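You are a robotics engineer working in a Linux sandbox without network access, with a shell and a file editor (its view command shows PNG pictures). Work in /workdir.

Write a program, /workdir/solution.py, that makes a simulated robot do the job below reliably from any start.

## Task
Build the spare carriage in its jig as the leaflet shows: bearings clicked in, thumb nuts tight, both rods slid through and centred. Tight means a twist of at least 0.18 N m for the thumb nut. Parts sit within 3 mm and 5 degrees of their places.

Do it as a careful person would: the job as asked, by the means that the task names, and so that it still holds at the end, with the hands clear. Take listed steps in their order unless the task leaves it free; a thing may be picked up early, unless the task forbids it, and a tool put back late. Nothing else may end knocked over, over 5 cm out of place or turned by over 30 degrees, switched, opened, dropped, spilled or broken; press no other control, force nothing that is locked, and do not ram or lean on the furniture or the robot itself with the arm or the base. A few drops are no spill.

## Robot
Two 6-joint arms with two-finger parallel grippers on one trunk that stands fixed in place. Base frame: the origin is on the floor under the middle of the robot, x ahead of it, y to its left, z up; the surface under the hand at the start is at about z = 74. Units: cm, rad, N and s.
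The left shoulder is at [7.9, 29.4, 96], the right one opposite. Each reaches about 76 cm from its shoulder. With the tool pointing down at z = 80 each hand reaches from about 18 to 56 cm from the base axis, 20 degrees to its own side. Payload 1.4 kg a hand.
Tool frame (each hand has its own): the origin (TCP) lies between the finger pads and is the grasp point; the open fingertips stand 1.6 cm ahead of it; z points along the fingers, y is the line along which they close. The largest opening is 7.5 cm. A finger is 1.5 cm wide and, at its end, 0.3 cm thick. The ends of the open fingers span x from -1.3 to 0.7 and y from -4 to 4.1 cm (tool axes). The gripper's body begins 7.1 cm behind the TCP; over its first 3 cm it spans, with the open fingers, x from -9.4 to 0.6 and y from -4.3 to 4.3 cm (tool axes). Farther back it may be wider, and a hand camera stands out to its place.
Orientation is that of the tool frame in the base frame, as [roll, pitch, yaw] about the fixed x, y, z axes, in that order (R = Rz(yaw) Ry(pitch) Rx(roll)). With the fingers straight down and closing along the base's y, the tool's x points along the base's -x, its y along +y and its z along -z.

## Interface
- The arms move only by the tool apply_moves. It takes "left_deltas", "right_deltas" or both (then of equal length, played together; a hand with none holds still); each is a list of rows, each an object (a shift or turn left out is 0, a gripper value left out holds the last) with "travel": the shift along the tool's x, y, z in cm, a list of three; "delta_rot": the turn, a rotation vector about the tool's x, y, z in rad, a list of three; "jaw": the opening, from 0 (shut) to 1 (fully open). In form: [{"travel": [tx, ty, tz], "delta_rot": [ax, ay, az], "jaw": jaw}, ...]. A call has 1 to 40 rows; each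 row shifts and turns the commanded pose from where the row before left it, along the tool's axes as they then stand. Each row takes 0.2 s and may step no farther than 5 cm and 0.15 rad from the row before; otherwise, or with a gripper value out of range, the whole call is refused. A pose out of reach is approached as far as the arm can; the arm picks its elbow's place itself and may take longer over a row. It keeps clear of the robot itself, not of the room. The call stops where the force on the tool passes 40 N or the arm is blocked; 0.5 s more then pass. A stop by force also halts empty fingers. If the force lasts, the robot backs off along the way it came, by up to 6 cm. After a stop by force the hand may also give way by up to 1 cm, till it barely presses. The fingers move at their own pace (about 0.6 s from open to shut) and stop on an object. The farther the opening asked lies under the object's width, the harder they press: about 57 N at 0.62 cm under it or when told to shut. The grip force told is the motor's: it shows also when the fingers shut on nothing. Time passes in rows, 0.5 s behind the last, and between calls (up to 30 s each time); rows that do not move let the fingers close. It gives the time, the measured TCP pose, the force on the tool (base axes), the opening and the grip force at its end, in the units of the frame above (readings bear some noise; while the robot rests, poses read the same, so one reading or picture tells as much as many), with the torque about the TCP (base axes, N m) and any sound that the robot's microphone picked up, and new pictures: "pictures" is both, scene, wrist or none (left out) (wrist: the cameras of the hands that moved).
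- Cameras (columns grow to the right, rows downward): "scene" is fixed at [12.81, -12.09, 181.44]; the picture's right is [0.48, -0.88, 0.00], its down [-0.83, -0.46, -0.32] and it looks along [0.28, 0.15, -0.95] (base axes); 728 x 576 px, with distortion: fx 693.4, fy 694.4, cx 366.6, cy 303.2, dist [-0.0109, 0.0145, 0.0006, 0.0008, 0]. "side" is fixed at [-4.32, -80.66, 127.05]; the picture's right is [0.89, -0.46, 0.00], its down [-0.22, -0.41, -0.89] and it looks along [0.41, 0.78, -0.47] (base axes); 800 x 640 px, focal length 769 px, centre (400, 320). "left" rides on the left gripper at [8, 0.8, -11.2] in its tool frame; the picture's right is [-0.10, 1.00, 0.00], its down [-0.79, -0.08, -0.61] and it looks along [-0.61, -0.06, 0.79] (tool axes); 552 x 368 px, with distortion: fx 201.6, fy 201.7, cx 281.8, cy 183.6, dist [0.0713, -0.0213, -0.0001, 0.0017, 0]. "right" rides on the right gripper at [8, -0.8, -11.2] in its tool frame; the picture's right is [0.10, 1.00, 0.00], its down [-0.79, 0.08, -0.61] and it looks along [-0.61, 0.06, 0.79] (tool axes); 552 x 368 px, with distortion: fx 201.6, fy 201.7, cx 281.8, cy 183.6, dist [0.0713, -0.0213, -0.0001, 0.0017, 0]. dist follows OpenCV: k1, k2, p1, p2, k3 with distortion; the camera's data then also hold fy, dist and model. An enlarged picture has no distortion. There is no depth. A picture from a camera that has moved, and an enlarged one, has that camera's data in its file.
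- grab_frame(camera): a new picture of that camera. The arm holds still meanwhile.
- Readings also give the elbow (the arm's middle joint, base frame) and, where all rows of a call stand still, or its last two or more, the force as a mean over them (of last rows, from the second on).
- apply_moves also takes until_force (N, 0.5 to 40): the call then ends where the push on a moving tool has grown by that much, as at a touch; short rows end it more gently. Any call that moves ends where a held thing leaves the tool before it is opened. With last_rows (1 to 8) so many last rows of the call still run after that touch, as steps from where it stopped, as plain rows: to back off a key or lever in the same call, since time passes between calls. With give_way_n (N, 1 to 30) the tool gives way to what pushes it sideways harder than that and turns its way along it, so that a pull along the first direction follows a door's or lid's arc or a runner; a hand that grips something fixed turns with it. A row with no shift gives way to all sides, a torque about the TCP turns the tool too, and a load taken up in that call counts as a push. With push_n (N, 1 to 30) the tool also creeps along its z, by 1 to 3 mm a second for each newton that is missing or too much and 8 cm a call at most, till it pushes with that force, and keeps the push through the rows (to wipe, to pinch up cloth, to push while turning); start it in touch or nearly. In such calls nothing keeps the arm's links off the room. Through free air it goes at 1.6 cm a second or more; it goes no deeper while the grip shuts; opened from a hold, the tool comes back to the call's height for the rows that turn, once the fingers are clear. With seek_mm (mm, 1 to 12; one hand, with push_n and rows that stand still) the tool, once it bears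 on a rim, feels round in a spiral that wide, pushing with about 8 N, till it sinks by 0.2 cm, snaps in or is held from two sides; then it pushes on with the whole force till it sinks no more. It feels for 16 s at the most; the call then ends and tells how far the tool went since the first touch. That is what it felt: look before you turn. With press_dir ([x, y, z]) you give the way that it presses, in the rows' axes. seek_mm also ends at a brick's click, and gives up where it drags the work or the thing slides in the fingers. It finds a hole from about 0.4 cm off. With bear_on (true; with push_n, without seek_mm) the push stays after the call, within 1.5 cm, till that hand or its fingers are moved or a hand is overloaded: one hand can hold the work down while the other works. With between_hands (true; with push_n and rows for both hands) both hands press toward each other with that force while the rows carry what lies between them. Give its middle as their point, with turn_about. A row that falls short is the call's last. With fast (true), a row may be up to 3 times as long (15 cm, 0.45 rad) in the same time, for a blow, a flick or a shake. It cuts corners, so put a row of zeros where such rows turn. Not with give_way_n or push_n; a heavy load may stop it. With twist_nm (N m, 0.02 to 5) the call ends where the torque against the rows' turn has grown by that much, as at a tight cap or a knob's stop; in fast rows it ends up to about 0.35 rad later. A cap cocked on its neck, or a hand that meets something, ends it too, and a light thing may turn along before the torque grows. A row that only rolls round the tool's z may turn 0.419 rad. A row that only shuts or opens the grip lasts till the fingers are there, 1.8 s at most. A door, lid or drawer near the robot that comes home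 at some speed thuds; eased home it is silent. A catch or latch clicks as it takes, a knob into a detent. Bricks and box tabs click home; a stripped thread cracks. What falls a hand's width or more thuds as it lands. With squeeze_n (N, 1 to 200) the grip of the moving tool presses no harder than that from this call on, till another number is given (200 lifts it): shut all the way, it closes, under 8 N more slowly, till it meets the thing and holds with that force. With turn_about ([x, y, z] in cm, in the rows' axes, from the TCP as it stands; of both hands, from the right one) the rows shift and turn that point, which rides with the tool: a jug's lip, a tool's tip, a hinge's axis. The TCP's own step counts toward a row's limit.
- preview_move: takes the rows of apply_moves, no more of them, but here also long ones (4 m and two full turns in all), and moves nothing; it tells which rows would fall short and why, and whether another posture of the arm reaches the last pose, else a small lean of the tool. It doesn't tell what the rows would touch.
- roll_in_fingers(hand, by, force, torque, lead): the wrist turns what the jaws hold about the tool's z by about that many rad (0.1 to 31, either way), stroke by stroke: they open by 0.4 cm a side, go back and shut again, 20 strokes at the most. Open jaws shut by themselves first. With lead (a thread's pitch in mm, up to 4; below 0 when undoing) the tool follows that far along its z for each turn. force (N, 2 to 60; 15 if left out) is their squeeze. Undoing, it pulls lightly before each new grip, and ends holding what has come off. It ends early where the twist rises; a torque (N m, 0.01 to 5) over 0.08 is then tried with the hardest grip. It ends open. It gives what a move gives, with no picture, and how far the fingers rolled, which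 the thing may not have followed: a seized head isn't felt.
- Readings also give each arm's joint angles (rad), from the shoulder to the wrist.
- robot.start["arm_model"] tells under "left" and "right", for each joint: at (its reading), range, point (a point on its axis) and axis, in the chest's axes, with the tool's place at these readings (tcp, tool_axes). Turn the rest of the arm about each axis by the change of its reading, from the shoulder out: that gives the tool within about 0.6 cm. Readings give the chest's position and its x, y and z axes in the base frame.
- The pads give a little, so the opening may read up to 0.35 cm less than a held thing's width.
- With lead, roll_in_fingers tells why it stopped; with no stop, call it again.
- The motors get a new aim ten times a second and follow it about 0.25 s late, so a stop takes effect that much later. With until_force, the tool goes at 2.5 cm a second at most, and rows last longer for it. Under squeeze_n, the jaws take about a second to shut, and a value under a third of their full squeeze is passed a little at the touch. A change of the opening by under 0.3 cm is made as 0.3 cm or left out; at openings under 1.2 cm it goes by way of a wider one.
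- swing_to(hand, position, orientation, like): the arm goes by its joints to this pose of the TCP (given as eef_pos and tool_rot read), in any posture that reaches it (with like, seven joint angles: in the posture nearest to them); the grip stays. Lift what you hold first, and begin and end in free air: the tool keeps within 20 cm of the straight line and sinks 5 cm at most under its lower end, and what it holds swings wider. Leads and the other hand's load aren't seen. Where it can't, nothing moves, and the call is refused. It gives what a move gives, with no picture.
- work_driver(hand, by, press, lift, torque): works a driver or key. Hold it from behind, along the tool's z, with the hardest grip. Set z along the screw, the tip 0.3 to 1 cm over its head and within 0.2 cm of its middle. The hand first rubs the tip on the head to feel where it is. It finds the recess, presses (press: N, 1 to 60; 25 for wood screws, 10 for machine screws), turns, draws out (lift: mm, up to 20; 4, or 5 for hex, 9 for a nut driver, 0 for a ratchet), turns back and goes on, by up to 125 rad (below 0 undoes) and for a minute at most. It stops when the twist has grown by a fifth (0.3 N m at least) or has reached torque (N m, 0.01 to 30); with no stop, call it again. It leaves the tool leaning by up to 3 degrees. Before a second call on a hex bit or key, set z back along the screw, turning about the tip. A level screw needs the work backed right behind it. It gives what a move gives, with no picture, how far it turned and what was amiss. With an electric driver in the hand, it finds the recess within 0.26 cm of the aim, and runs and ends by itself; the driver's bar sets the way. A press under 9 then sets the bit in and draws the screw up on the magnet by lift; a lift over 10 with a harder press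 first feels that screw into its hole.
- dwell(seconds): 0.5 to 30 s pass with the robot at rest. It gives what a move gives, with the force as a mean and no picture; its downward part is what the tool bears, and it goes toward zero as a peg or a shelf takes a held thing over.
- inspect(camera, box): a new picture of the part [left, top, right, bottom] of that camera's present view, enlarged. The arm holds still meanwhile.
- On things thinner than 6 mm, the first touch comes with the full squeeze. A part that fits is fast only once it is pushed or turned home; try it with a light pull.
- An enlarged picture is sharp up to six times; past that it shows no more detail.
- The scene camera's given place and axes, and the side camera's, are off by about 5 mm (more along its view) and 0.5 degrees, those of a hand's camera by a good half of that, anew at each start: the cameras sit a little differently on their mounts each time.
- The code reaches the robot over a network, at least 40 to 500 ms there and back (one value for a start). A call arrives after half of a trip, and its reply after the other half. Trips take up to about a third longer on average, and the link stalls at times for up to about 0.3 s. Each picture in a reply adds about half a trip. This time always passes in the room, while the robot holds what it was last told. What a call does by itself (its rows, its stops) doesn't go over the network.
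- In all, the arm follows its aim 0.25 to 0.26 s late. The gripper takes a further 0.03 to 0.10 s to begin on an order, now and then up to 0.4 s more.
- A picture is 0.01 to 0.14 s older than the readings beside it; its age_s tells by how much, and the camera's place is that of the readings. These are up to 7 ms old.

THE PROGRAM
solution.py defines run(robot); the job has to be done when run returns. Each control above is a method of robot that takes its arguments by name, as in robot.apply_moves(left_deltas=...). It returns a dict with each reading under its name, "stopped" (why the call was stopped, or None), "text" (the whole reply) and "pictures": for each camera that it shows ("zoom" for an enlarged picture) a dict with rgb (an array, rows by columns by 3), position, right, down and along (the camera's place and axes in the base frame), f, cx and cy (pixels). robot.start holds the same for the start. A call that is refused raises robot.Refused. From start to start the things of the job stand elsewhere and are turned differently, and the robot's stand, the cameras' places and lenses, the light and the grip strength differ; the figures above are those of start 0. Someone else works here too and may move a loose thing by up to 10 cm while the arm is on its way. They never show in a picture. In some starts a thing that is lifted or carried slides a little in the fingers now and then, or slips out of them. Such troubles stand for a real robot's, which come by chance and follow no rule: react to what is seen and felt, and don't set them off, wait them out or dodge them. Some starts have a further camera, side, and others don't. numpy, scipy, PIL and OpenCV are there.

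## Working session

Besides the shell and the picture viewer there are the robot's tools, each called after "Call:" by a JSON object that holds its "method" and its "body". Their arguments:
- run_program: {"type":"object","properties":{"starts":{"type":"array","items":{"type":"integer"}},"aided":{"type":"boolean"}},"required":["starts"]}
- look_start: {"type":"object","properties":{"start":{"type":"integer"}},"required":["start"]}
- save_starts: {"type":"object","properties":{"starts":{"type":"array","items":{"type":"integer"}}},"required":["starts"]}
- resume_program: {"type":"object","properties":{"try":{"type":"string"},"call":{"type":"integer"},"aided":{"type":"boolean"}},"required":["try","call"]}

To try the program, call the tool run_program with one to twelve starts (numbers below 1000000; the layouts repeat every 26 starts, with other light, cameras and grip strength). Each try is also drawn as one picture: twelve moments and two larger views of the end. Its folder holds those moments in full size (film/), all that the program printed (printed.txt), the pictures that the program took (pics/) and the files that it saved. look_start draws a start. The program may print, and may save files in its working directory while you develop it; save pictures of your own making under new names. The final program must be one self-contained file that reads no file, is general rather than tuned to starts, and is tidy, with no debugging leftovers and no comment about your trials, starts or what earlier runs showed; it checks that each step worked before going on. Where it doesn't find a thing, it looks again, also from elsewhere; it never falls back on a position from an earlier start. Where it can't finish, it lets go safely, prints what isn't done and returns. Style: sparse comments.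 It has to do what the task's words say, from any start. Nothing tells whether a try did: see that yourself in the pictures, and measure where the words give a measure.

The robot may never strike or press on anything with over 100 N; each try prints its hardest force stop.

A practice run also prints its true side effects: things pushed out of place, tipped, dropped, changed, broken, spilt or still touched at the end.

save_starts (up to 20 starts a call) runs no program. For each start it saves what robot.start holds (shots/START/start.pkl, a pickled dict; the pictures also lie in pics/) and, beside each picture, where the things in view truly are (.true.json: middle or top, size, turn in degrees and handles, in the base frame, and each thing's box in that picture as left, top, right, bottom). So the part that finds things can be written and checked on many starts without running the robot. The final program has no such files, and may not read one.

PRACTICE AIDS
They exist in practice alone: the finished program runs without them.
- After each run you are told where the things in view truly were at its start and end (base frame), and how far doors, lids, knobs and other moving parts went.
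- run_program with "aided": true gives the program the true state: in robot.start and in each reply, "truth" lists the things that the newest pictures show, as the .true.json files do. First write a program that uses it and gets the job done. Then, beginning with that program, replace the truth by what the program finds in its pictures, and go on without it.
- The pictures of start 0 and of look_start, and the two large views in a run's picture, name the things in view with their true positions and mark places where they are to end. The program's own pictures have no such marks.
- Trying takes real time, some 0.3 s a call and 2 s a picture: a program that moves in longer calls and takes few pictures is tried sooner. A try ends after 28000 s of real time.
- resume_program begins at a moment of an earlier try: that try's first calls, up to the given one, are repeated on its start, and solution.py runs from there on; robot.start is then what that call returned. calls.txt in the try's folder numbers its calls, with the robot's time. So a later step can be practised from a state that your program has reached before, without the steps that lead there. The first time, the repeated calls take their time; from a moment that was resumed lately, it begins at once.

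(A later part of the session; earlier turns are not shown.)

```bash
cd /workdir && cat src/e_find.py
```

```text
# ---------------------------------------------------------------- finding things

CELL = 0.25
AREA = (14, -66, 96, 62)


def grid(z, cell=CELL, area=AREA):
    x, y = np.meshgrid(np.arange(area[0], area[2], cell), np.arange(area[1], area[3], cell), indexing="ij")
    return np.stack([x, y, np.full_like(x, z)], -1)


def look_up(pic, image, points):
    """The image's values at these points, and which of them the picture shows."""
    uv = pic.project(points)
    seen = pic.inside(uv, 1) & (pic.pose.inv()(points)[..., 2] > 3)
    return sample(image, uv), seen & (sample(shade(pic, [pic.hand], 0.3), uv) < 0.5)


def shade(pic, scene, margin=0.0):
    """The part of the picture that these solids (with poses in the camera's axes) cover."""
    mask = np.zeros((pic.h, pic.w), np.uint8)
    for solids, pose in scene:
        for s in solids:
            local = pose(s.corners)
            if local[:, 2].max() > 2:
                hull = cv2.convexHull(np.round(pic.pixel(local)).astype(np.int32))
                cv2.fillConvexPoly(mask, hull, 1)
                width = round(2 * margin * pic.f / max(local[:, 2].mean(), 6))
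                if width > 1:
                    cv2.polylines(mask, [hull], True, 1, width)
    return mask.astype(np.float32)


def chroma(rgb):
    light = np.log(rgb + 8)
    return np.stack([light[..., 0] - light[..., 1], light[..., 2] - light[..., 1]], -1)


def table_tint(pic, guess):
    hues = chroma(pic.smooth(0.8)[::4, ::4]).reshape(-1, 2)
    for reach in (0.16, 0.08):
        near = np.linalg.norm(hues - guess, axis=1) < reach
        if near.mean() > 0.15:
            guess = np.median(hues[near], 0)
    return guess


def off_table(pic):
    """Each pixel's hue, as a difference from the table's."""
    return chroma(pic.smooth(max(0.8, pic.f / 700))) - table_tint(pic, pic.tint).astype(np.float32)


def glare(pic):
    """Wood or gold so bright that the picture's red is at its limit."""
    rgb = pic.smooth(0.8)
    return ramp(rgb[..., 0], 232, 246) * ramp(rgb[..., 2], 215, 195)


def colours(pic):
    """How far each pixel looks like the green table, like wood or gold, and like paper."""
    red, blue = np.moveaxis(off_table(pic), -1, 0)
    green = ramp(np.hypot(red, 0.7 * blue), 0.16, 0.09)
    warm = ramp(red, 0.18, 0.28) * ramp(blue - red, -0.2, -0.35)
    paper = ramp(red, 0.07, 0.13) * ramp(blue - red, -0.3, -0.2) * ramp(pic.smooth(0.8)[..., 1], 80, 120)
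    bright = glare(pic)
    return np.stack([green * (1 - bright), np.maximum(warm, bright), paper * (1 - bright)], -1).astype(np.float32)


def mosaic(pics, z):
    """The colours on one level as seen from above, each place from its best view."""
    points, total, weights = grid(z), 0.0, 1e-30
    for pic in pics:
        view, seen = look_up(pic, colours(pic), points)
        ray = points - pic.pose.p
        weight = seen * (pic.f * np.abs(ray[..., 2]) / np.linalg.norm(ray, axis=-1) ** 3) ** 6
        total, weights = total + view * weight[..., None], weights + weight
    return (total / weights[..., None]).astype(np.float32), points


def within(x, y, hx, hy):
    return (np.abs(x) < hx) & (np.abs(y) < hy)


def match(contrast, points, inside, around, yaws, size):
    """Where and how turned a shape stands out best from its surroundings."""
    u, v = np.meshgrid(*[np.arange(-size, size + 0.01, CELL)] * 2, indexing="ij")
    found = []
    for yaw in yaws:
        x, y = (u * math.cos(a) + v * math.sin(a) for a in (yaw, yaw + math.pi / 2))
        a, b = inside(x, y), around(x, y) & ~inside(x, y)
        score = cv2.filter2D(contrast, -1, (a / a.sum() - b / b.sum()).astype(np.float32), borderType=cv2.BORDER_CONSTANT)
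        i = np.unravel_index(score.argmax(), score.shape)
        found.append((score[i] / 2, Pose(rot(yaw * UP), points[i])))
    return max(found, key=lambda f: f[0])


def covered(points, things, margin):
    """Which points lie over or under these things."""
    mask = np.zeros(points.shape[:-1], bool)
    for thing in things:
        local, corners = thing.pose.inv()(points), thing.kind.points
        mask |= np.all(np.abs(local - (corners.max(0) + corners.min(0)) / 2)[..., :2] < np.ptp(corners, axis=0)[:2] / 2 + margin, -1)
    return mask


def find_slab(pics, z, hx, hy, taken):
    """Searches for a wooden or golden oblong away from the things already found."""
    view, points = mosaic(pics, z)
    contrast = np.where(covered(points, taken, 0.3), -0.3, view[..., 1] - view[..., 0]).astype(np.float32)
    return match(contrast, points, lambda x, y: within(x, y, hx, hy), lambda x, y: within(x, y, hx + 1.5, hy + 1.5),
                 np.arange(-90, 90, 3) * RAD, math.ceil(math.hypot(hx, hy)) + 2)


def find_rod(pics, table, taken):
    """Searches for a long thin stripe on the table."""
    view, points = mosaic(pics, TABLE + 0.4)
    thin = cv2.morphologyEx(1 - view[..., 0], cv2.MORPH_TOPHAT, cv2.getStructuringElement(cv2.MORPH_ELLIPSE, (9, 9)))
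    thin[covered(points, taken, 0.3) | (inset(table, points) < 0.5)] = 0
    merit, pose = match(2 * thin, points, lambda x, y: within(x, y, 0.4, 10), lambda x, y: within(x, y, 1.4, 11),
                        np.arange(-90, 90, 1.5) * RAD, 12)
    return merit, pose @ Pose(ALONG)


def find_leaflet(pics):
    view, points = mosaic(pics, TABLE)
    return match(view[..., 2] - view[..., 0], points, lambda x, y: within(x - 0.6, y, 0.6, 21),
                 lambda x, y: within(x + 0.4, y, 1.6, 23), np.arange(-45, 45, 1.5) * RAD, 24)


def find_table(pics):
    """The outline of the table's top, as far as it was seen."""
    view, points = mosaic(pics, TABLE)
    green = cv2.morphologyEx((view[..., 0] > 0.5).astype(np.uint8), cv2.MORPH_OPEN, np.ones((5, 5)))
    labels, n = ndimage.label(green)
    large = np.flatnonzero(np.bincount(labels.ravel(), minlength=n + 1)[1:] > 1500) + 1
    hull = cv2.convexHull(points[np.isin(labels, large)][:, :2].astype(np.float32))
    return prism(cv2.approxPolyDP(hull, 0.4, True)[:, 0], TABLE - 1, TABLE, ANY)


def inset(table, points):
    """How far these points lie inside the table's outline."""
    return np.min(table.offsets[:-2] - points @ table.normals[:-2].T, -1)


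def find_jig(pic):
    """Searches a picture for four dark clips on a yellow plate; gives the best fit."""
    cell = 0.4
    points = grid(DECK + 0.3, cell)
    warm, seen = look_up(pic, colours(pic)[..., 1], points)
    u, v = np.meshgrid(*[np.arange(-24, 25) * cell] * 2, indexing="ij")
    found = []
    for yaw in np.arange(-90, 90, 10) * RAD:
        for scale in (0.88, 1.0, 1.13):
            x, y = (np.abs(u * math.cos(a) + v * math.sin(a)) / scale for a in (yaw, yaw + math.pi / 2))
            clips = within(x - 4.2, y - 3.6, 1.0, 1.4)
            plate = within(x, y, 7, 7.5) & ~within(x - 4.2, y - 3.6, 1.5, 2.0)
            score = cv2.filter2D(warm * seen, -1, (plate / plate.sum() - clips / clips.sum()).astype(np.float32))
            i = np.unravel_index(score.argmax(), score.shape)
            found.append((score[i], yaw, scale, vec(*points[i][:2], DECK)))
    fits = []
    for _, yaw, scale, place in sorted(found, key=lambda f: -f[0])[:6]:
        pose = pic.pose.inv() @ Pose(rot(yaw * UP), place)
        pose = slide(pic, JIG, Pose(pose.R, pose.p / scale), [pic.hand], 12, turns=np.arange(-2, 3) * 0.04)
        fits.append(Fit([pic], JIG, pose, stiffness(3, 0.08), [pic.hand], reaches=(10, 7, 4, 2.5)))
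    return max(fits, key=lambda fit: fit.support * min(fit.count, 150))


def rod_end(pics, pose, others, end, span):
    """How far along the axis one end of a rod is seen from where it should be, and how clearly."""
    shifts, steps = np.arange(-span, span + 0.01, 0.04), vec(-1, 0, 1)
    score = -6 * np.abs(shifts) / span
    for pic in pics:
        def strength(outline, points):
            uv = pic.pixel(pose(points))
            return (ramp(outline.response(uv, steps, 1.0).max(1), 3, 14) - 0.4) * pic.inside(uv, 3)

        sides = Outline(pic, [cylinder(0.4, end * (10 - span), end * (10 + span), STEEL, n=16)], pose, others)
        sides.keep(np.abs(end * sides.points[:, 2] - 10) < span - 0.01)
        if len(sides.points):
            score += (end * (sides.points[:, 2] - shifts[:, None]) < 10) @ strength(sides, sides.points)
        rim = Outline(pic, ROD.solids, pose, others, 2.0, margin=-100)
        rim.keep(end * rim.points[:, 2] > 9.85)
        if len(rim.points):
            score += [np.sum(strength(rim, rim.points + s * UP) - strength(rim, rim.points * (0.4, 0.4, 1) + s * UP))
                      for s in shifts]
    shift = shifts[score.argmax()]
    return shift, score.max() - score[np.abs(shifts - shift) > 0.35].max()


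def rod_tip(pic, pose):
    """The shift across the view that takes a held rod's far end to where it is seen, or None."""
    eye, tip, axis = pose.inv().p, pose(9.9 * UP), pose.R[:, 2]
    facing = math.atan2(eye[1], eye[0]) + np.linspace(-1.35, 1.35, 19)
    rim = pose(np.c_[0.4 * np.cos(facing), 0.4 * np.sin(facing), np.full(19, 9.9)])
    shifts, way = np.arange(-1.1, 0.9, 0.02), unit(axis - unit(tip) * (unit(tip) @ axis))
    uv = pic.pixel(rim[:, None] + shifts[:, None] * way)
    side = pic.f / tip[2] * 0.04 * unit(np.diff(pic.pixel(rim[[0, -1]]), axis=0)[0])
    clear = np.all([np.isinf(cast(pic, [pic.hand], (uv + d).reshape(-1, 2))[0]) for d in (side, -side)], 0).reshape(19, -1)
    clear, colours = clear[:, 4:] & clear[:, :-4], sample(pic.smooth(1.0), uv)
    change = np.minimum(np.linalg.norm(colours[:, 4:] - colours[:, :-4], axis=2), 80)
    strength = np.sum(change * clear, 0) / np.maximum(clear.sum(0), 1)
    peaks = np.flatnonzero((strength == ndimage.maximum_filter1d(strength, 9)) & (strength > max(15, 0.4 * strength.max())))
    note('  tip', [(round(shifts[2 + i], 2), int(strength[i]), int(clear[:, i].sum())) for i in peaks[:3]])  #DBG
    if len(peaks) and strength[peaks[0]] > 40 and clear[:, peaks[0]].sum() > 1:
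        return shifts[2 + peaks[0]] * way
    return None


def nut_bore(pic, pose):
    """How clearly a nut's bore, in a plain face, is seen where this pose puts it: from 0 to 1."""
    facing, light = -unit(pose.p) @ pose.R[:, 2], np.log(pic.smooth(0.8) + 8)
    bore, around = (sample(light, pic.pixel(pose(ring(r, top if facing > 0 else -bottom, 24))))
                    for r, top, bottom in ((0.18, 0.65, 0.58), (0.53, 0.65, 0.65)))
    face = np.median(around, 0)
    contrast = np.percentile(np.linalg.norm(bore - face, axis=1), 40)
    return contrast / (contrast + np.percentile(np.linalg.norm(around - face, axis=1), 85) + 0.1) if abs(facing) > 0.25 else 0.6


def attitudes(kind):
    """The directions in which a loose part's axis may point."""
    rings = [(0, 1), (28, 6), (58, 10)] + ([(90, 12), (180, 1)] if kind is NUT else [(90, 24)])
    return [math.cos(tilt * RAD) * UP + math.sin(tilt * RAD) * level(2 * math.pi * k / n)
            for tilt, n in rings for k in range(n // 2 if n == 24 else n)]


def floor_at(things, point):
    """The height of what a part at this place rests on."""
    tops = [TABLE]
    for t in things:
        if t.kind in (BOARD, HOLDER, CARRIAGE, COVER, COVER_REST, ROD_REST):
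            slab, local = t.kind.solids[0].corners, t.pose.inv()(point)
            top = t.pose.p[2] + slab[:, 2].max()
            if within(local[0], local[1], *slab[:, :2].max(0)) and (t.kind is not COVER or point[2] > top - 1):
                tops.append(top + 0.3 * (t.kind is CARRIAGE and within(abs(local[0]) - 4.2, abs(local[1]) - 3.6, 0.9, 1.3)))
    return max(tops)


class PartFinder:
    """Finds small parts in one picture by their hue, and fits their outlines."""

    def __init__(self, pic, things, table, doubt=0.5):
        self.pic, self.things, self.table = pic, things, table
        seen = lambda kinds: [(t.kind.solids, pic.pose.inv() @ t.pose) for t in things if t.kind in kinds]
        self.hue = off_table(pic)
        wood = shade(pic, seen([BOARD, HOLDER, COVER, COVER_REST, ROD_REST]), doubt) > 0
        warm = wood & (colours(pic)[..., 1] > 0.8)
        tint = np.median(self.hue[warm], 0) if warm.sum() > 400 else vec(0.34, -0.23)
        distance = np.linalg.norm(self.hue, axis=2)
        distance[wood] = np.minimum(distance, np.linalg.norm(self.hue - tint, axis=2) - 0.04)[wood]
        distance[wood & (glare(pic) > 0.5) & (self.hue[..., 1] > tint[1] - 0.15)] = 0
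        mounted = [(t.kind.solids, pic.pose.inv() @ t.pose) for t in things if t.mounted]
        dark = [([s for s in solids if s.material[-1] != WOOD and s.material[-1] != GOLD], pose)
                for solids, pose in seen([CARRIAGE, HOLDER, ROD, LEAFLET])]
        self.hidden = np.maximum(shade(pic, dark + mounted, doubt), shade(pic, [pic.hand], 0.25))
        light = pic.smooth(0.8)[..., 1]
        black = ramp(light / np.median(light), 0.33, 0.22)
        self.odd = (np.maximum(ramp(distance, 0.06, 0.15), black) * (1 - self.hidden)).astype(np.float32)
        self.others = [pic.hand] + seen([BOARD, HOLDER, COVER])

    def shows(self, point):
        uv = self.pic.project(footprint(point, 1.0, 0.5))
        return self.pic.inside(uv).all() and sample(self.hidden, uv).mean() < 0.15

    def seeds(self):
        points = grid(TABLE + 1)
        odd, seen = look_up(self.pic, self.odd, points)
        odd = cv2.GaussianBlur(odd * seen * (inset(self.table, points) > -0.5), (0, 0), 0.45 / CELL)
        peaks = (odd > 0.3) & (odd == cv2.dilate(odd, np.ones((9, 9))))
        found = []
        for point in points[peaks][np.argsort(-odd[peaks])]:
            if inset(self.table, point) > 0.3 and all(norm(point - p) > 1.3 for p in found):
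                found.append(point)
        return found

    def kinds(self, uv, scale):
        """The kinds of part that have the hue seen here."""
        around = uv + 0.5 * scale * np.stack(np.meshgrid(*[np.linspace(-1, 1, 7)] * 2), -1)
        odd = sample(self.odd, around) > 0.5
        if odd.sum() < 6:
            return []
        red, blue = np.median(sample(self.hue, around)[odd], 0)
        if blue - red > 0.45:
            return [IDLER]
        return [NUT] if blue < -0.15 else [NUT, BEARING, SPACER]

    def outlines(self, kind, uv, scale):
        """Poses at which this kind's silhouette covers the odd pixels, the best first."""
        pic, k, m = self.pic, scale / 12, 48
        around = uv + k * np.stack(np.meshgrid(*[np.arange(-m, m + 1)] * 2), -1)
        known = (1 - sample(self.hidden, around)) * pic.inside(around)
        odd = (sample(self.odd, around) * known + 0.3 * (1 - known)).astype(np.float32)
        floor, found = floor_at(self.things, pic.on_level(uv, TABLE + 1.3)), []
        for axis in attitudes(kind):
            z = floor + kind.extent(axis)
            pose, mask = Pose(about(axis), pic.on_level(uv, z)), np.zeros((69, 69), np.uint8)
            for s in kind.solids:
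                px = (pic.project(pose(s.corners)) - uv) / k + 34
                cv2.fillConvexPoly(mask, cv2.convexHull(np.round(px * 8).astype(np.int32)), 1, shift=3)
            rim = cv2.dilate(mask, np.ones((9, 9))) - mask
            score = cv2.matchTemplate(odd, (mask / mask.sum() - rim / rim.sum()).astype(np.float32), cv2.TM_CCORR)
            v, u = np.unravel_index(score.argmax(), score.shape)
            usual = abs(axis[2]) < 0.1 if kind is BEARING else axis[2] > 0.99
            found.append((score[v, u] + 0.04 * usual, Pose(pose.R, pic.on_level(uv + k * vec(u - 14, v - 14), z))))
        return sorted(found, key=lambda f: -f[0])

    def face(self, kind, pose):
        """Brightness round the bore at the end that faces the camera, against the surroundings."""
        pic, light = self.pic, self.pic.smooth(0.8)[..., 1]
        facing = -unit(pose.p) @ pose.R[:, 2]
        uv = pic.pixel(pose(ring(0.8 if kind is NUT else 0.5, math.copysign(kind.half, facing), 16)))
        uv = uv[pic.inside(uv) & (sample(self.hidden, uv) < 0.5)]
        near = (shade(pic, [(kind.solids, pose)], 1.5) > 0) & (self.odd < 0.2) & (self.hidden < 0.5)
        if abs(facing) < 0.3 or len(uv) < 6 or not near.any():
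            return None
        return np.median(sample(light, uv)) / np.percentile((np.where(self.hue[..., 0] > 0.2, 0.85, 1) * light)[near], 70)

    def shine(self, kind, pose):
        """How streaky the part's side is, from 0 (matt) to 1 (polished)."""
        side = np.vstack([ring(kind.radius, z * kind.half, 48) for z in (-0.5, 0, 0.5)])
        front = (side * (1, 1, 0)) @ pose.R.T @ -unit(pose.p) > 0.45 * kind.radius
        light = np.log(sample(self.pic.smooth(0.8), self.pic.pixel(pose(side)))[:, 1] + 8)
        streaks = np.abs(light - np.roll(light, 2))[front & np.roll(front, 2)]
        return ramp(streaks.mean(), 0.07, 0.14) if len(streaks) > 8 else 0.5

    def likeness(self, kind, pose, grey):
        """A bearing shines and has dark ends, a spacer is matt and bright, and a nut is grey only where it glares."""
        upward = abs((self.pic.pose.R @ pose.R)[2, 2])
        usual = 0.1 * (upward < 0.25 if kind is BEARING else upward > 0.95)
        if kind is NUT and self.pic.f / pose.p[2] > 25:
            usual += 0.6 * (nut_bore(self.pic, pose) - 0.8)
        if not grey:
            return usual
        if kind is BEARING:
            usual -= 0.18 * (1 - self.shine(kind, pose))
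        elif kind is SPACER:
            usual -= 0.35 * self.shine(kind, pose) + 0.12 * (upward < 0.95)
        face = self.face(kind, pose)
        if face is None:
            return usual + {BEARING: 0.0, SPACER: -0.15, NUT: -0.6}[kind]
        bounds = {BEARING: (1.0, 0.65), SPACER: (0.5 + 0.1 * upward, 0.75 + 0.15 * upward), NUT: (1.0, 1.25)}[kind]
        return usual + 0.6 * ramp(face, *bounds) - 0.55

    def part_at(self, point):
        pic, uv = self.pic, self.pic.project(point)
        scale, found = pic.f / pic.pose.inv()(point)[2], []
        kinds = self.kinds(uv, scale)
        for kind in kinds:
            for rank, (score, pose) in enumerate(self.outlines(kind, uv, scale)):
                if score > 0.4 and (rank < 2 or kinds == [NUT] and scale > 25 and all(t.merit < 2 for t in found)):
                    firm = stiffness(vec(0.5, 0.5, 0.3), 0.15, pic.pose.R.T)
                    fit = Fit([pic], kind.solids, pic.pose.inv() @ pose, firm, self.others, spacing=max(1.5, scale / 12),
                              reaches=(max(3, 0.3 * scale), max(2.5, 0.12 * scale), 2.5))
                    merit = score + fit.support * min(1, fit.count / 40) + self.likeness(kind, fit.pose, len(kinds) > 1)
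                    known = any(t.kind is kind and not t.mounted and norm(t.pose.p - pose.p) < 1.5 for t in self.things)
                    found.append(Thing(kind, pic.pose @ fit.pose, merit + 0.12 * known))
                    found[-1].info = (score, fit.support, fit.count, merit); found[-1].fit = fit  #DBG
        return max(found, key=lambda t: t.merit, default=None)

    def parts(self):
        found = [self.part_at(seed) for seed in self.seeds()]
        return distinct([t for t in found if t and t.merit > 1.15])


def distinct(things, apart=1.4):
    """The best of those that stand at one place."""
    kept = []
    for thing in sorted(things, key=lambda t: -t.merit):
        if all(norm((thing.pose.p - t.pose.p)[:2]) > apart for t in kept):
            kept.append(thing)
    return kept
```

```bash
cd /workdir && cat tools/show2.py; cat tools/show.py; python tools/show.py 023_start5205 | sed -n 1,60p
```

```text
import sys,pickle,glob,numpy as np,cv2
from PIL import Image
sys.path.insert(0,'/workdir/tools'); from mont import mont; from show import draw; from pics import readlog
ims=[];C={}
for a in sys.argv[1:]:
    r,a=a.split(':')
    if r not in C: C[r]=readlog(glob.glob('/workdir/runs/*'+r+'*')[-1] if '_' in r else sorted(glob.glob('/workdir/runs/*start'+r))[-1])['pics']
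    i=int(a.rstrip('n')); im=draw(C[r][i],1,not a.endswith('n')); cv2.putText(im,r+':'+str(i),(5,25),0,0.7,(255,255,0),2); ims.append(Image.fromarray(im))
mont(ims,'/tmp/o.png',2 if len(ims)<=4 else 3,None if len(ims)<=4 else (500,337))
"""show.py RUN out idx... : pictures from log.pkl with the fits drawn"""
import sys,pickle,numpy as np,cv2
from PIL import Image
sys.path.insert(0,'/workdir/tools'); from mont import mont
def draw(e,k=1,dots=True):
    im=cv2.resize((255*(e['rgb']/255)**0.8).astype(np.uint8),None,fx=k,fy=k,interpolation=cv2.INTER_CUBIC)
    for f in e['fits']*dots:
        for uv,good in f['uv']:
            for p,g in zip(uv,good): cv2.circle(im,tuple(np.round((p+.5)*k*16-8).astype(int).tolist()),14,(0,255,0) if g else (255,0,0),-1,cv2.LINE_AA,4)
    return im
if __name__=='__main__':
    import glob
    from pics import readlog
    L=readlog(glob.glob('/workdir/runs/'+sys.argv[1]+'*')[0])['pics']
    if len(sys.argv)==2:
        for i,e in enumerate(L): print(i,round(e['t']),e['side'],round(e['f']),e['held'],[(f['tag'],round(f['support'],2)) for f in e['fits']])
    else:
        ims=[]
        for a in sys.argv[2:]:
            i=int(a.rstrip('n')); im=draw(L[i],1,not a.endswith('n')); cv2.putText(im,str(i),(5,25),0,0.8,(255,255,0),2); ims.append(Image.fromarray(im))
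        mont(ims,'/tmp/o.png',2 if len(ims)>1 else 1,None if len(ims)<=4 else (690,460))
0 0 right 464 None []
1 0 left 464 None []
2 12 right 358 None [('jig', 0.9)]
3 16 right 499 None [('sight', 0.92)]
4 20 right 461 None [('sight', 0.93)]
5 26 right 412 None [('sight', 0.86)]
6 30 right 428 None [('sight', 0.95)]
7 35 right 659 None [('sight', 0.82)]
8 39 right 420 None []
9 39 right 425 None []
10 44 right 420 None []
11 44 right 425 None []
12 50 right 420 None []
13 50 right 425 None []
14 61 left 637 None [('sight', 0.97)]
15 65 left 522 None [('sight', 0.84)]
16 71 left 409 None [('sight', 0.98)]
17 75 left 437 None [('sight', 0.89)]
18 80 left 750 None [('sight', 0.99)]
19 84 left 420 None []
20 84 left 425 None []
21 90 left 420 None []
22 90 left 425 None []
23 94 left 420 None []
24 94 left 425 None []
25 120 right 603 None [('glimpse', 0.76), ('seen', 1.0)]
26 120 right 1224 None [('measure', 0.43)]
27 120 right 211 None [('glimpse', 0.96), ('seen', 0.9), ('seen', 0.96), ('seen', 0.84)]
28 130 right 658 None [('glimpse', 0.83), ('seen', 0.95), ('seen', 0.89)]
29 135 right 1215 None [('measure', 0.8)]
30 164 right 634 None [('refit', 0.94), ('refit', 0.77), ('seen', 0.93)]
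31 169 right 1214 None [('measure', 0.81)]
32 182 right 1214 bearing [('held', 0.79)]
33 187 right 252 bearing [('sight', 0.95)]
34 187 right 1214 bearing [('held', 0.83)]
35 190 right 1214 bearing [('held', 0.77), ('reg', 0.82)]
36 190 right 326 bearing [('reg', 0.82)]
37 209 right 1215 None [('seated', 0.68)]
38 211 right 261 None [('sight', 0.92)]
39 232 right 641 None [('seen', 0.54)]
40 236 right 1214 None [('measure', 0.88)]
41 246 right 1214 bearing [('held', 0.93)]
42 252 right 292 bearing [('sight', 0.93)]
43 252 right 1214 bearing [('held', 0.81)]
44 256 right 1214 bearing [('held', 0.89), ('reg', 0.85)]
45 256 right 377 bearing [('reg', 0.85)]
46 259 right 1214 bearing [('held', 0.86), ('reg', 0.84)]
47 259 right 397 bearing [('reg', 0.84)]
48 273 right 1214 bearing [('held', 0.77), ('reg', 0.81)]
49 273 right 370 bearing [('reg', 0.81)]
50 290 right 1214 bearing [('held', 0.88), ('reg', 0.86)]
51 290 right 380 bearing [('reg', 0.86)]
52 305 right 1215 None [('seated', 0.54)]
53 310 right 304 None [('sight', 0.92)]
54 333 right 708 None [('seen', 0.76), ('seen', 0.8)]
55 338 right 1214 None [('measure', 0.75)]
56 348 right 1214 bearing [('held', 0.88)]
57 352 right 394 bearing [('sight', 0.89)]
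58 352 right 1214 bearing [('held', 0.8)]
59 357 right 1214 bearing [('held', 0.88), ('reg', 0.88)]
```

View /workdir/runs/023_start5205/film.png

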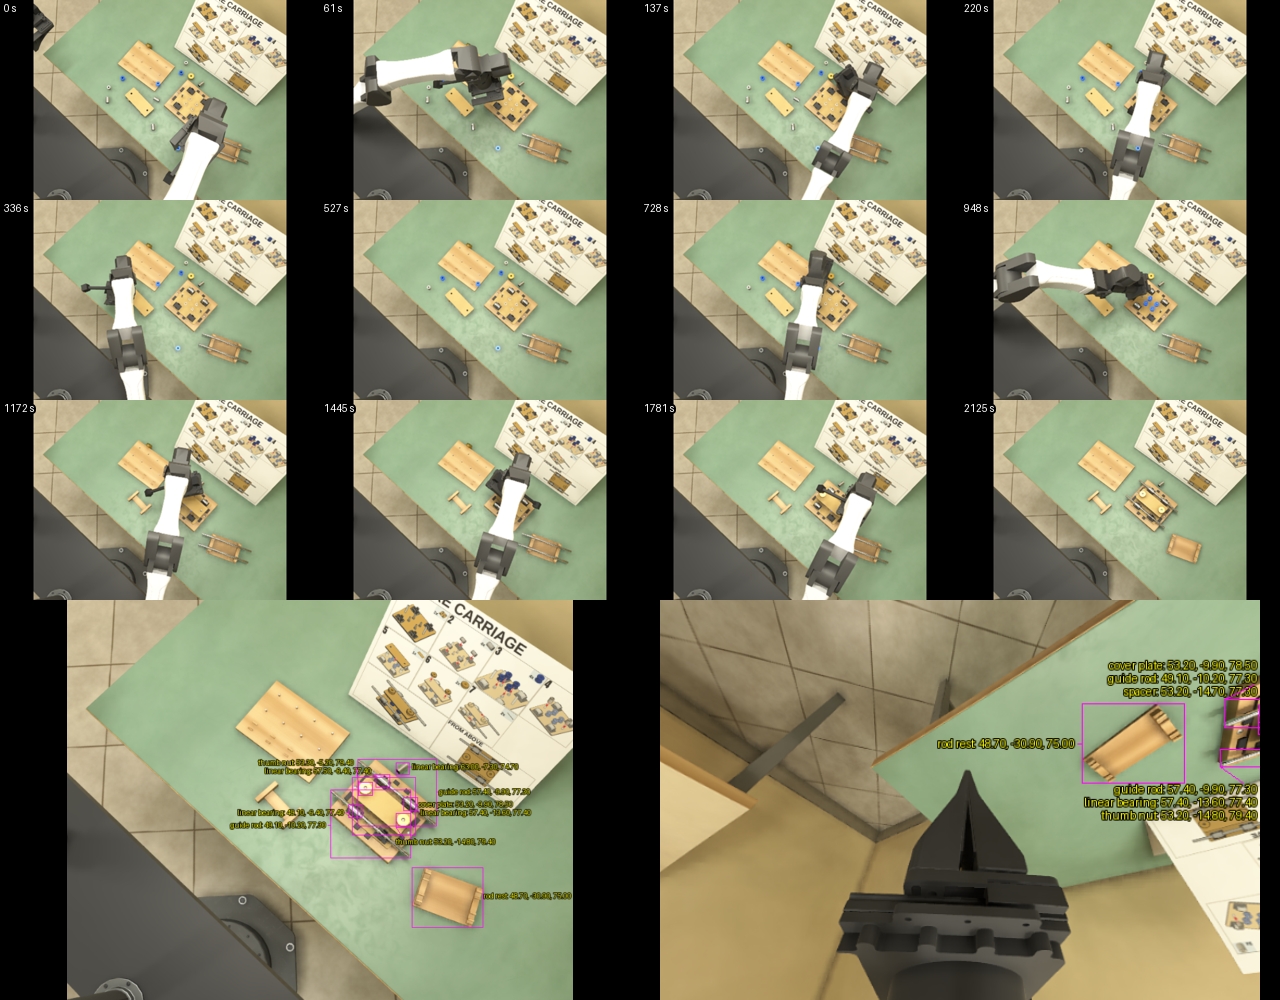

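```bash
cd /workdir && python tools/show.py 023_start5205 | sed -n 61,85p; grep "fixtures" runs/023_start5205/log.txt; tools/lg.sh 023_start5205 118 156 220; python tools/show2.py 5205:25 5205:26 5205:28 5205:29; cat src/c_models.py
```

```text
60 357 right 551 bearing [('reg', 0.88)]
61 376 right 1215 None [('seated', 0.75)]
62 379 right 382 None [('sight', 0.82)]
63 400 right 647 None [('glimpse', 0.72), ('seen', 0.87), ('seen', 0.79)]
64 406 right 1214 None [('measure', 0.55)]
65 418 right 638 None [('glimpse', 0.49), ('seen', 0.89), ('seen', 0.58)]
66 423 right 1216 None [('measure', 0.77)]
67 441 right 638 None [('glimpse', 0.16), ('seen', 0.59)]
68 448 right 664 None [('glimpse', 0.39), ('seen', 0.78), ('seen', 0.61)]
69 453 right 703 None [('glimpse', 0.63), ('seen', 0.58), ('seen', 0.62)]
70 462 right 1215 None [('measure', 0.19)]
71 478 left 420 None []
72 478 left 425 None []
73 482 left 420 None []
74 482 left 425 None []
75 487 left 420 None []
76 487 left 425 None []
77 498 right 420 None []
78 498 right 425 None []
79 503 right 420 None []
80 503 right 425 None []
81 508 right 420 None []
82 508 right 425 None []
83 519 right 659 None [('glimpse', 0.66)]
84 519 right 1216 None [('measure', 0.46)]
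    94 c49 fixtures [('jig', 0.0, array([53.44, -7.43])), ('parts board', 0.82, array([53.  , 18.25])), ('cover rest', 0.65, array([39.75,  8.25])), ('rod rest', 0.77, array([ 49.75, -28.75])), ('leaflet', 0.92, array([70. , -5.5]))]
   120 c53 glimpse 0.76 549 [-0.1  -0.01  0.  ]
   120 c54 measure bearing 0.43 244 [ 0.37 -0.52 -0.13] [-0.99  0.13  0.05]
   120 c55 glimpse 0.96 556 [ 0.02 -0.03 -0.02]
   120 c55 plan bearing [63.53 -4.49 74.75] [-0.99  0.17  0.  ] right margin 1.00 merit 0.34 z [ 0.25  0.69 -0.68] y [-0.94  0.34  0.  ]
   130 c57 glimpse 0.83 387 [ 0.14 -0.1   0.06]
   130 c57 plan bearing [63.13 -4.4  74.75] [-0.98  0.2   0.  ] right margin 1.00 merit 0.97 z [ 0.14  0.68 -0.72] y [-0.98  0.2   0.  ]
   135 c60 measure bearing 0.80 188 [ 0.37  0.24 -0.23] [-0.99  0.15 -0.01]
   137 c61 SURPRISE [0 1 2 3 4 5] [0.001, 0.052, -0.036, 0.089, 0.001, -0.001] [ 0.23  1.36  0.45  0.76  0.84 -1.04]
   143 c65 SURPRISE [1 2 3 4] [0.03, -0.077, 0.067, 0.009] [ 0.24  1.37  0.52  0.77  0.84 -1.04]
   150 c69 at grip [-0.25 -0.01 -1.17]
   153 c71 shut 0.00 of 2.40
   156 c73 plan bearing [45.36  4.62 74.75] [-0.24  0.97  0.  ] right margin 1.00 merit 2.38 z [ 0.25  0.06 -0.97] y [-0.24  0.97  0.  ]


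# ---------------------------------------------------------------- the things

# Carriage axes: origin in the middle of the base plate's top, the rods along y.
DECK = TABLE + 2.3
ALONG = about(vec(0, 1, 0))
CORNERS = [(1, 1), (1, -1), (-1, 1), (-1, -1)]
CLIPS = [vec(4.2 * sx, 3.6 * sy, 1.05) for sx, sy in CORNERS]
PINS = [vec(1.3 * sx, 1.7 * sy, 1.9) for sx, sy in CORNERS]
STUDS = [vec(0, 4.8 * sy, 3.6) for sy in (1, -1)]


def disc(radius, z, material, x=0.0, y=0.0):
    return cylinder(radius, z - 0.002, z + 0.002, ANY, material, n=16, x=x, y=y)


def jig_solids():
    label = prism(oblong(-7.36, 0, 0.01, 3.7), -1.95, -0.85, SKIP)
    stand = [prism(oblong(0, 0, 7.35, 7.9), -2.3, -0.5, WOOD), label]
    plate = [prism(oblong(0, 0, 5.6, 6.2, 0.4), -0.5, 0, DARK, GOLD)]
    for (sx, sy), (x, y, _), (px, py, top) in zip(CORNERS, CLIPS, PINS):
        stand += [prism(oblong(6.12 * sx, 1.4 * sy, 0.47, 0.59), -0.5, -0.07, DARK),
                  prism(oblong(2.4 * sx, 6.71 * sy, 0.99, 0.46), -0.5, -0.07, DARK)]
        plate += [prism(oblong(x, y, 1.1, 1.55), 0, 0.3, DARK),
                  cylinder(0.45, 0, 0.3, STEEL, n=12, x=px, y=py),
                  cylinder(0.25, 0.3, top - 0.18, STEEL, n=12, x=px, y=py),
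                  cylinder(0.25, top - 0.18, top, STEEL, n=12, x=px, y=py, top=0.16)]
        for s in (1, -1):
            plate += [prism(oblong(x + 0.96 * s, y, 0.13, 0.5), 0.3, 1.23, DARK),
                      prism(oblong(x, y + 1.4 * s, 0.6, 0.14), 0.3, 0.55, DARK)]
    for x, y, top in STUDS:
        plate += [cylinder(0.3, 0, top - 0.14, STEEL, n=12, y=y),
                  cylinder(0.3, top - 0.14, top, STEEL, n=12, y=y, top=0.21)]
    return stand, plate


STAND, PLATE = jig_solids()
JIG = STAND + PLATE


class Kind:
    """A shape; a round part has its axis along z."""

    def __init__(self, name, solids, radius=0.0, half=0.0, zoom=6.0):
        self.name, self.solids, self.radius, self.half, self.zoom = name, solids, radius, half, zoom
        points = []
        for s in solids:
            step = max(0.22, np.ptp(s.corners, axis=0).max() / 45)
            points += [np.linspace(a, b, 2 + int(norm(b - a) / step)) for a, b in s.corners[s.edges[:, :2]]]
        points = np.vstack(points)
        self.points = points[np.unique(np.round(points / 0.17), axis=0, return_index=True)[1]]
        self.slabs = [s for s in solids if np.sort(np.ptp(s.corners, axis=0))[1] > 2]

    def extent(self, axis):
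        """How far the part reaches below its middle."""
        return self.half * abs(axis[2]) + self.radius * math.hypot(axis[0], axis[1])


class Thing:
    def __init__(self, kind, pose, merit=0.0):
        self.kind, self.pose, self.merit = kind, pose, merit
        self.mounted = False


def blocks(name, material, *boxes):
    return Kind(name, [prism(oblong(*box[:4]), *box[4:], material) for box in boxes])


BEARING = Kind("bearing", [cylinder(0.75, -1.19, 1.19, STEEL), disc(0.57, 1.2, DARK), disc(0.57, -1.2, DARK)], 0.75, 1.2)
IDLER = Kind("idler", [cylinder(0.9, 0.55, 0.7, BLUE, creased=True), cylinder(0.62, -0.55, 0.55, BLUE),
                       cylinder(0.9, -0.7, -0.55, BLUE, creased=True)], 0.9, 0.7)
SPACER = Kind("spacer", [cylinder(0.7, -0.98, 0.98, WHITE, creased=True)], 0.7, 1.0)
NUT = Kind("nut", [cylinder(1.272, -0.21, 0.61, BRASS), cylinder(0.67, -0.65, -0.21, BRASS),
                   disc(0.327, 0.65, ANY), disc(0.327, -0.65, ANY)], 1.3, 0.65, zoom=3.3)
ROD = Kind("rod", [cylinder(0.4, -9.9, 9.9, STEEL, n=16)]
           + [cylinder(0.4, 9.9 * s, 10 * s, STEEL, WHITE, n=16, top=0.31) for s in (1, -1)], 0.4, 10.0)
COVER = Kind("cover", [prism(oblong(0, 0, 2.5, 6.2, 0.5), -0.25, 0.25, DARK, GOLD)]
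             + [disc(0.33, 0.25, DARK, y=y) for y in (4.8, -4.8)])
SMALL = BEARING, IDLER, SPACER, NUT
COUNTS = {BEARING: 4, IDLER: 4, SPACER: 2, COVER: 1, NUT: 2, ROD: 2}
CARRIAGE, HOLDER = Kind("carriage", PLATE), Kind("jig", STAND)
BOARD = Kind("parts board", [prism(oblong(0, 0, 7, 10), 0, 0.8, WOOD)] + [
    solid for y in (-7.2, -2.4, 2.4, 7.2) for peg, ridge in ((4.7, -3.5), (0.1, -5.3))
    for solid in (cylinder(0.2, 0.8, 1.4, STEEL, n=8, x=peg, y=y), prism(oblong(ridge, y, 0.15, 0.6), 0.8, 1.15, WOOD))])
ROD_REST = blocks("rod rest", WOOD, (0, 0, 4, 6, 0, 0.6), *[(0, y, 3.3, 0.6, 0.6, 1.6) for y in (5, -5)],
                  *[(x, y, 0.15, 0.6, 1.6, 2) for y in (5, -5) for x in (-2.8, -1.6, 1.6, 2.8)])
COVER_REST = blocks("cover rest", WOOD, (0, 0, 2.2, 4.5, 0, 0.5), *[(0, y, 2.9, 0.55, 0, 1.4) for y in (3.7, -3.7)])
RESTS = {COVER: 1.65, ROD: 2.0}      # heights at which these lie on their rests
PLATFORM = blocks("robot's platform", DARK, (0, 0, 16.3, 43.7, 0, 10.8))
LEAFLET = Kind("leaflet", [Solid(*[[(0, y, 0), (17, y, 25.5), (19, y, 0)] for y in (-21.3, 21.3)], WHITE)])

# Gripper in tool axes. A finger's sections: z, x of its back, y of its inner and its outer face.
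OPENING, FRONT, TIP = 7.5, 0.6, vec(0, 0, 1.2)
SECTIONS = [(1.49, -0.65, -0.02, 0.24), (-1.14, -2.81, 0.03, 0.71), (-4.5, -6.44, 0.45, 2.11)]


def finger_solids(width):
    solids = []
    for s in (1, -1):
        rings = [np.array([(x, s * (width / 2 + y), z) for x, y in
                           ((FRONT, inner), (FRONT, outer), (back, outer), (back, inner))])
                 for z, back, inner, outer in SECTIONS]
        solids += [Solid(a, b, DARK) for a, b in zip(rings, rings[1:])]
    return solids + [prism(oblong(-4.4, 0, 5.1, max(4.3, width / 2 + 2.8)), -8.7, -4.5, SKIP)]
```

View /tmp/o.png

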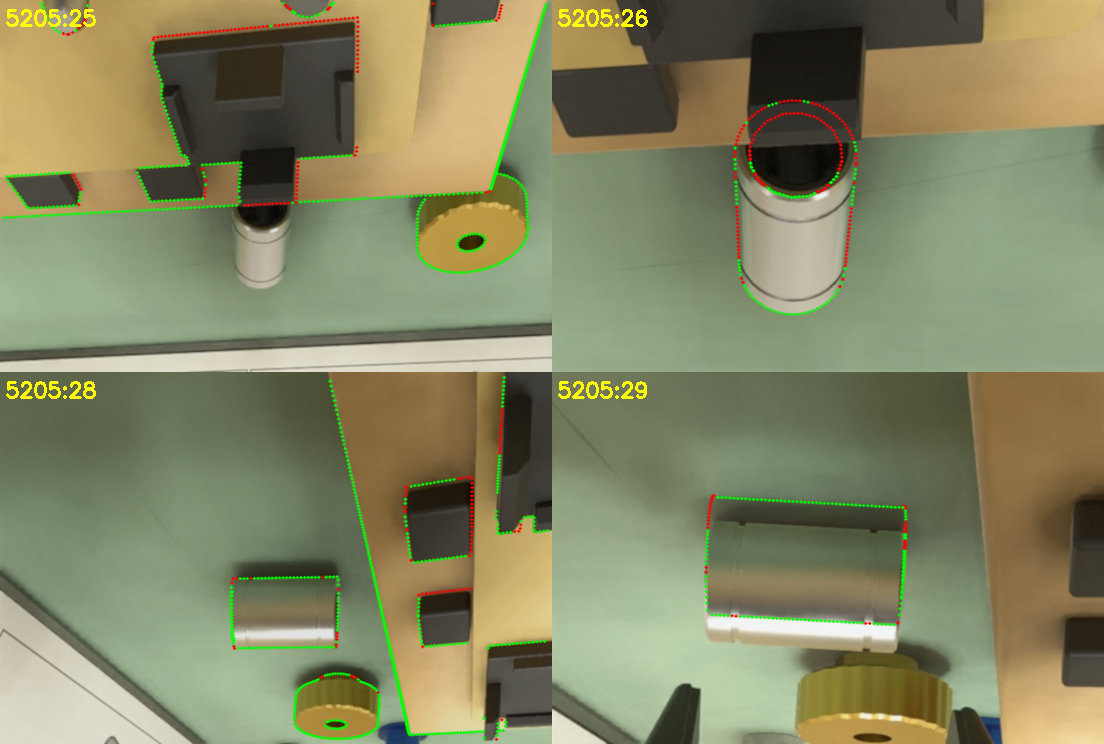

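```bash
cd /workdir && grep -v "travel" runs/023_start5219/log.txt | awk '$1<=700' | grep -v "sight\|register\|held\|line up\|press\|on clip\|  feel\|part [isn]\|seen [isn]" | cut -c1-190 | head -120
```

```text
    11 c9 jig 0.85 428
    86 c49 fixtures [('jig', 0.0, array([48.49,  6.64])), ('parts board', 0.83, array([49.75, 31.75])), ('cover rest', 0.89, array([29.75, 24.25])), ('rod rest', 0.81, array([ 39. , -11.5]))
    86 c49 part bearing [33.5   1.69 74.75] [0.97 0.26 0.  ] 1.89
    86 c49 part bearing [33.55  7.83 74.75] [-0.86  0.51 -0.  ] 1.75
    86 c49 part bearing [57.33 28.76 74.75] [-0.91  0.41  0.  ] 1.72
    86 c49 part bearing [57.68 50.13 74.75] [-0.13  0.99  0.  ] 1.57
    86 c49 CHECKPOINT bearing call 49
    86 c49 plan bearing [33.55  7.83 74.75] [-0.86  0.51 -0.  ] left margin 1.00 merit 2.43 z [-0.13 -0.22 -0.97] y [ 0.86 -0.51  0.  ]
   105 c51   seen bearing [33.51  7.29 74.75] [-0.85  0.53 -0.  ] [  0.72   0.96 139.     1.79]
   105 c51 plan bearing [33.51  7.29 74.75] [-0.85  0.53 -0.  ] left margin 1.00 merit 2.41 z [-0.14 -0.22 -0.97] y [ 0.85 -0.53  0.  ]
   110 c54 measure bearing 0.83 189 [ 0.03  0.19 -0.1 ] [-0.83  0.56  0.05]
   114 c57 at grip [ 0.04  0.11 -0.02]
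   116 c58 shut 2.38 of 2.40
   147 c77 CHECKPOINT let go call 77
   147 c78 seen at bearing [0.69 0.76] 111 [ 0.08  0.05  0.14  0.07  0.34 -0.04]
   147 c78 click left 15.00 53.95
   163 c89    text left heard: snap
   166 c91 CHECKPOINT bearing call 91
   166 c91 plan bearing [33.5   1.69 74.75] [0.97 0.26 0.  ] left margin 1.00 merit 2.36 z [ 0.07 -0.25 -0.97] y [0.97 0.26 0.  ]
   174 c93   seen bearing [33.56  1.12 74.75] [ 0.98  0.19 -0.  ] [  0.76   0.96 122.     1.82]
   174 c93 plan bearing [33.56  1.12 74.75] [ 0.98  0.19 -0.  ] left margin 1.00 merit 2.30 z [ 0.05 -0.25 -0.97] y [0.98 0.19 0.  ]
   178 c96 measure bearing 0.90 138 [-0.09  0.12  0.12] [0.98 0.22 0.  ]
   182 c98 at grip [-0.09  0.03 -0.12]
   183 c99 shut 2.34 of 2.40
   218 c123 CHECKPOINT let go call 123
   218 c124 seen at bearing [0.75 0.67] 166 [-0.05  0.06  0.05 -0.13 -0.12 -0.39]
   218 c124 click left 25.00 57.06
   233 c134    text left heard: snap
   236 c136 CHECKPOINT bearing call 136
   236 c136 plan bearing [57.68 50.13 74.75] [-0.13  0.99  0.  ] left margin 1.00 merit 2.85 z [ 0.42  0.05 -0.91] y [-0.13  0.99  0.  ]
   242 c138   seen bearing [58.11 50.94 74.75] [-0.11  0.99 -0.  ] [  0.6    0.54 133.     1.24]
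   242 c138 plan bearing [58.11 50.94 74.75] [-0.11  0.99 -0.  ] left margin 1.00 merit 2.78 z [ 0.42  0.05 -0.91] y [-0.11  0.99  0.  ]
   246 c141 measure bearing 0.87 154 [-0.48 -0.04 -0.15] [-0.15  0.99  0.01]
   250 c143 at grip [0.11 0.06 0.03]
   252 c144 shut 2.38 of 2.40
   300 c174 SURPRISE [0 1 2 3 4 5] [-0.0, 0.074, -0.021, 0.007, 0.045, 0.002] [0.41 1.4  0.32 1.53 1.41 0.43]
   303 c176    text left stopped in row 5 (left hand): the force on the tool passed its limit at 57 N (the readings are from after the stop); the commanded pose is now the measured one
   303 c177 SETBACK stopped in row 5 (left hand): the force on the tool passed its limit at 57 N (the readings are from after the stop); the commanded pose is now the measured one
   335 c197    text left stopped in row 5 (left hand): the force on the tool passed its limit at 64 N (the readings are from after the stop); the commanded pose is now the measured one
   335 c198 SETBACK stopped in row 5 (left hand): the force on the tool passed its limit at 64 N (the readings are from after the stop); the commanded pose is now the measured one
   392 c243 CHECKPOINT let go call 243
   392 c244 seen at bearing [0.58 0.65] 125 [ 0.03 -0.02  0.08  6.85  0.23  0.72]
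   392 c244 NOT DONE bearing
   392 c244 plan bearing [44.27 10.15 77.43] [-0.03  0.99  0.12] left margin 1.00 merit 2.34 z [ 0.26  0.01 -0.97] y [-0.03  1.    0.  ]
   395 c246 glimpse 0.70 838 [ 0.11  0.03 -0.02]
   395 c247 measure bearing 0.72 144 [-0.05  0.12  0.12] [-0.02  0.99  0.11]
   395 c247 plan bearing [44.21 10.27 77.48] [-0.02  0.99  0.11] left margin 1.00 merit 2.35 z [ 0.17  0.   -0.98] y [-0.02  1.    0.  ]
   400 c250 measure bearing 0.88 109 [ 0.16 -0.09 -0.31] [-0.05  0.98  0.17]
   404 c252 at grip [-0.11  0.07 -0.03]
   406 c253 shut 2.34 of 2.40
   427 c270 CHECKPOINT let go call 270
   427 c271 seen at bearing [0.81 0.5 ] 101 [-0.06  0.04 -0.08  1.51  0.11  1.37]
   427 c271 click left 5.00 46.93
   437 c277    text left heard: snap
   440 c279 CHECKPOINT bearing call 279
   472 c300 part bearing [57.36 28.71 74.75] [-0.91  0.41 -0.  ] 1.84
   472 c300 part bearing [31.76 17.97 74.87] [0.99 0.12 0.11] 1.26
   514 c322 part bearing [57.32 28.77 74.75] [-0.92  0.4   0.  ] 1.86
   566 c350 part bearing [57.32 28.77 74.75] [-0.92  0.4   0.  ] 1.86
   566 c350 part bearing [31.59 18.14 74.75] [0.99 0.16 0.  ] 1.40
   613 c372 part bearing [57.32 28.74 74.75] [-0.92  0.4  -0.  ] 1.86
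   613 c372 part bearing [31.13 18.24 74.98] [ 0.93  0.3  -0.2 ] 1.42
   665 c400 part bearing [57.32 28.74 74.75] [-0.92  0.4  -0.  ] 1.86
   665 c400 part bearing [31.62 18.33 74.9 ] [ 0.96  0.26 -0.13] 1.33
   665 c400 part bearing [93.3  33.46 74.85] [-0.17  0.98  0.09] 1.18
   665 c400 STUCK no bearing could be found
   683 c404 CHECKPOINT idler call 404
   683 c404 plan idler [37.24 19.87 74.7 ] [-0.  0.  1.] left margin 1.00 merit 2.77 z [ 0.  0. -1.] y [0.34 0.94 0.  ]
   689 c407 refit cover [0.8  0.8  0.78 0.8  0.81] 93 own 0.97 73 [ 0.09 -0.14 -0.24  0.04 -0.1  -1.07]
   689 c407 plan idler [37.29 19.87 74.7 ] [ 0. -0.  1.] left margin 1.00 merit 2.77 z [ 0.  0. -1.] y [0.34 0.94 0.  ]
   693 c410 measure idler 0.96 248 [-0.02 -0.01 -0.12] [-0.01 -0.    1.  ]
   697 c412 at grip [-0.02  0.05 -0.12]
   699 c413 shut 1.68 of 1.80
```

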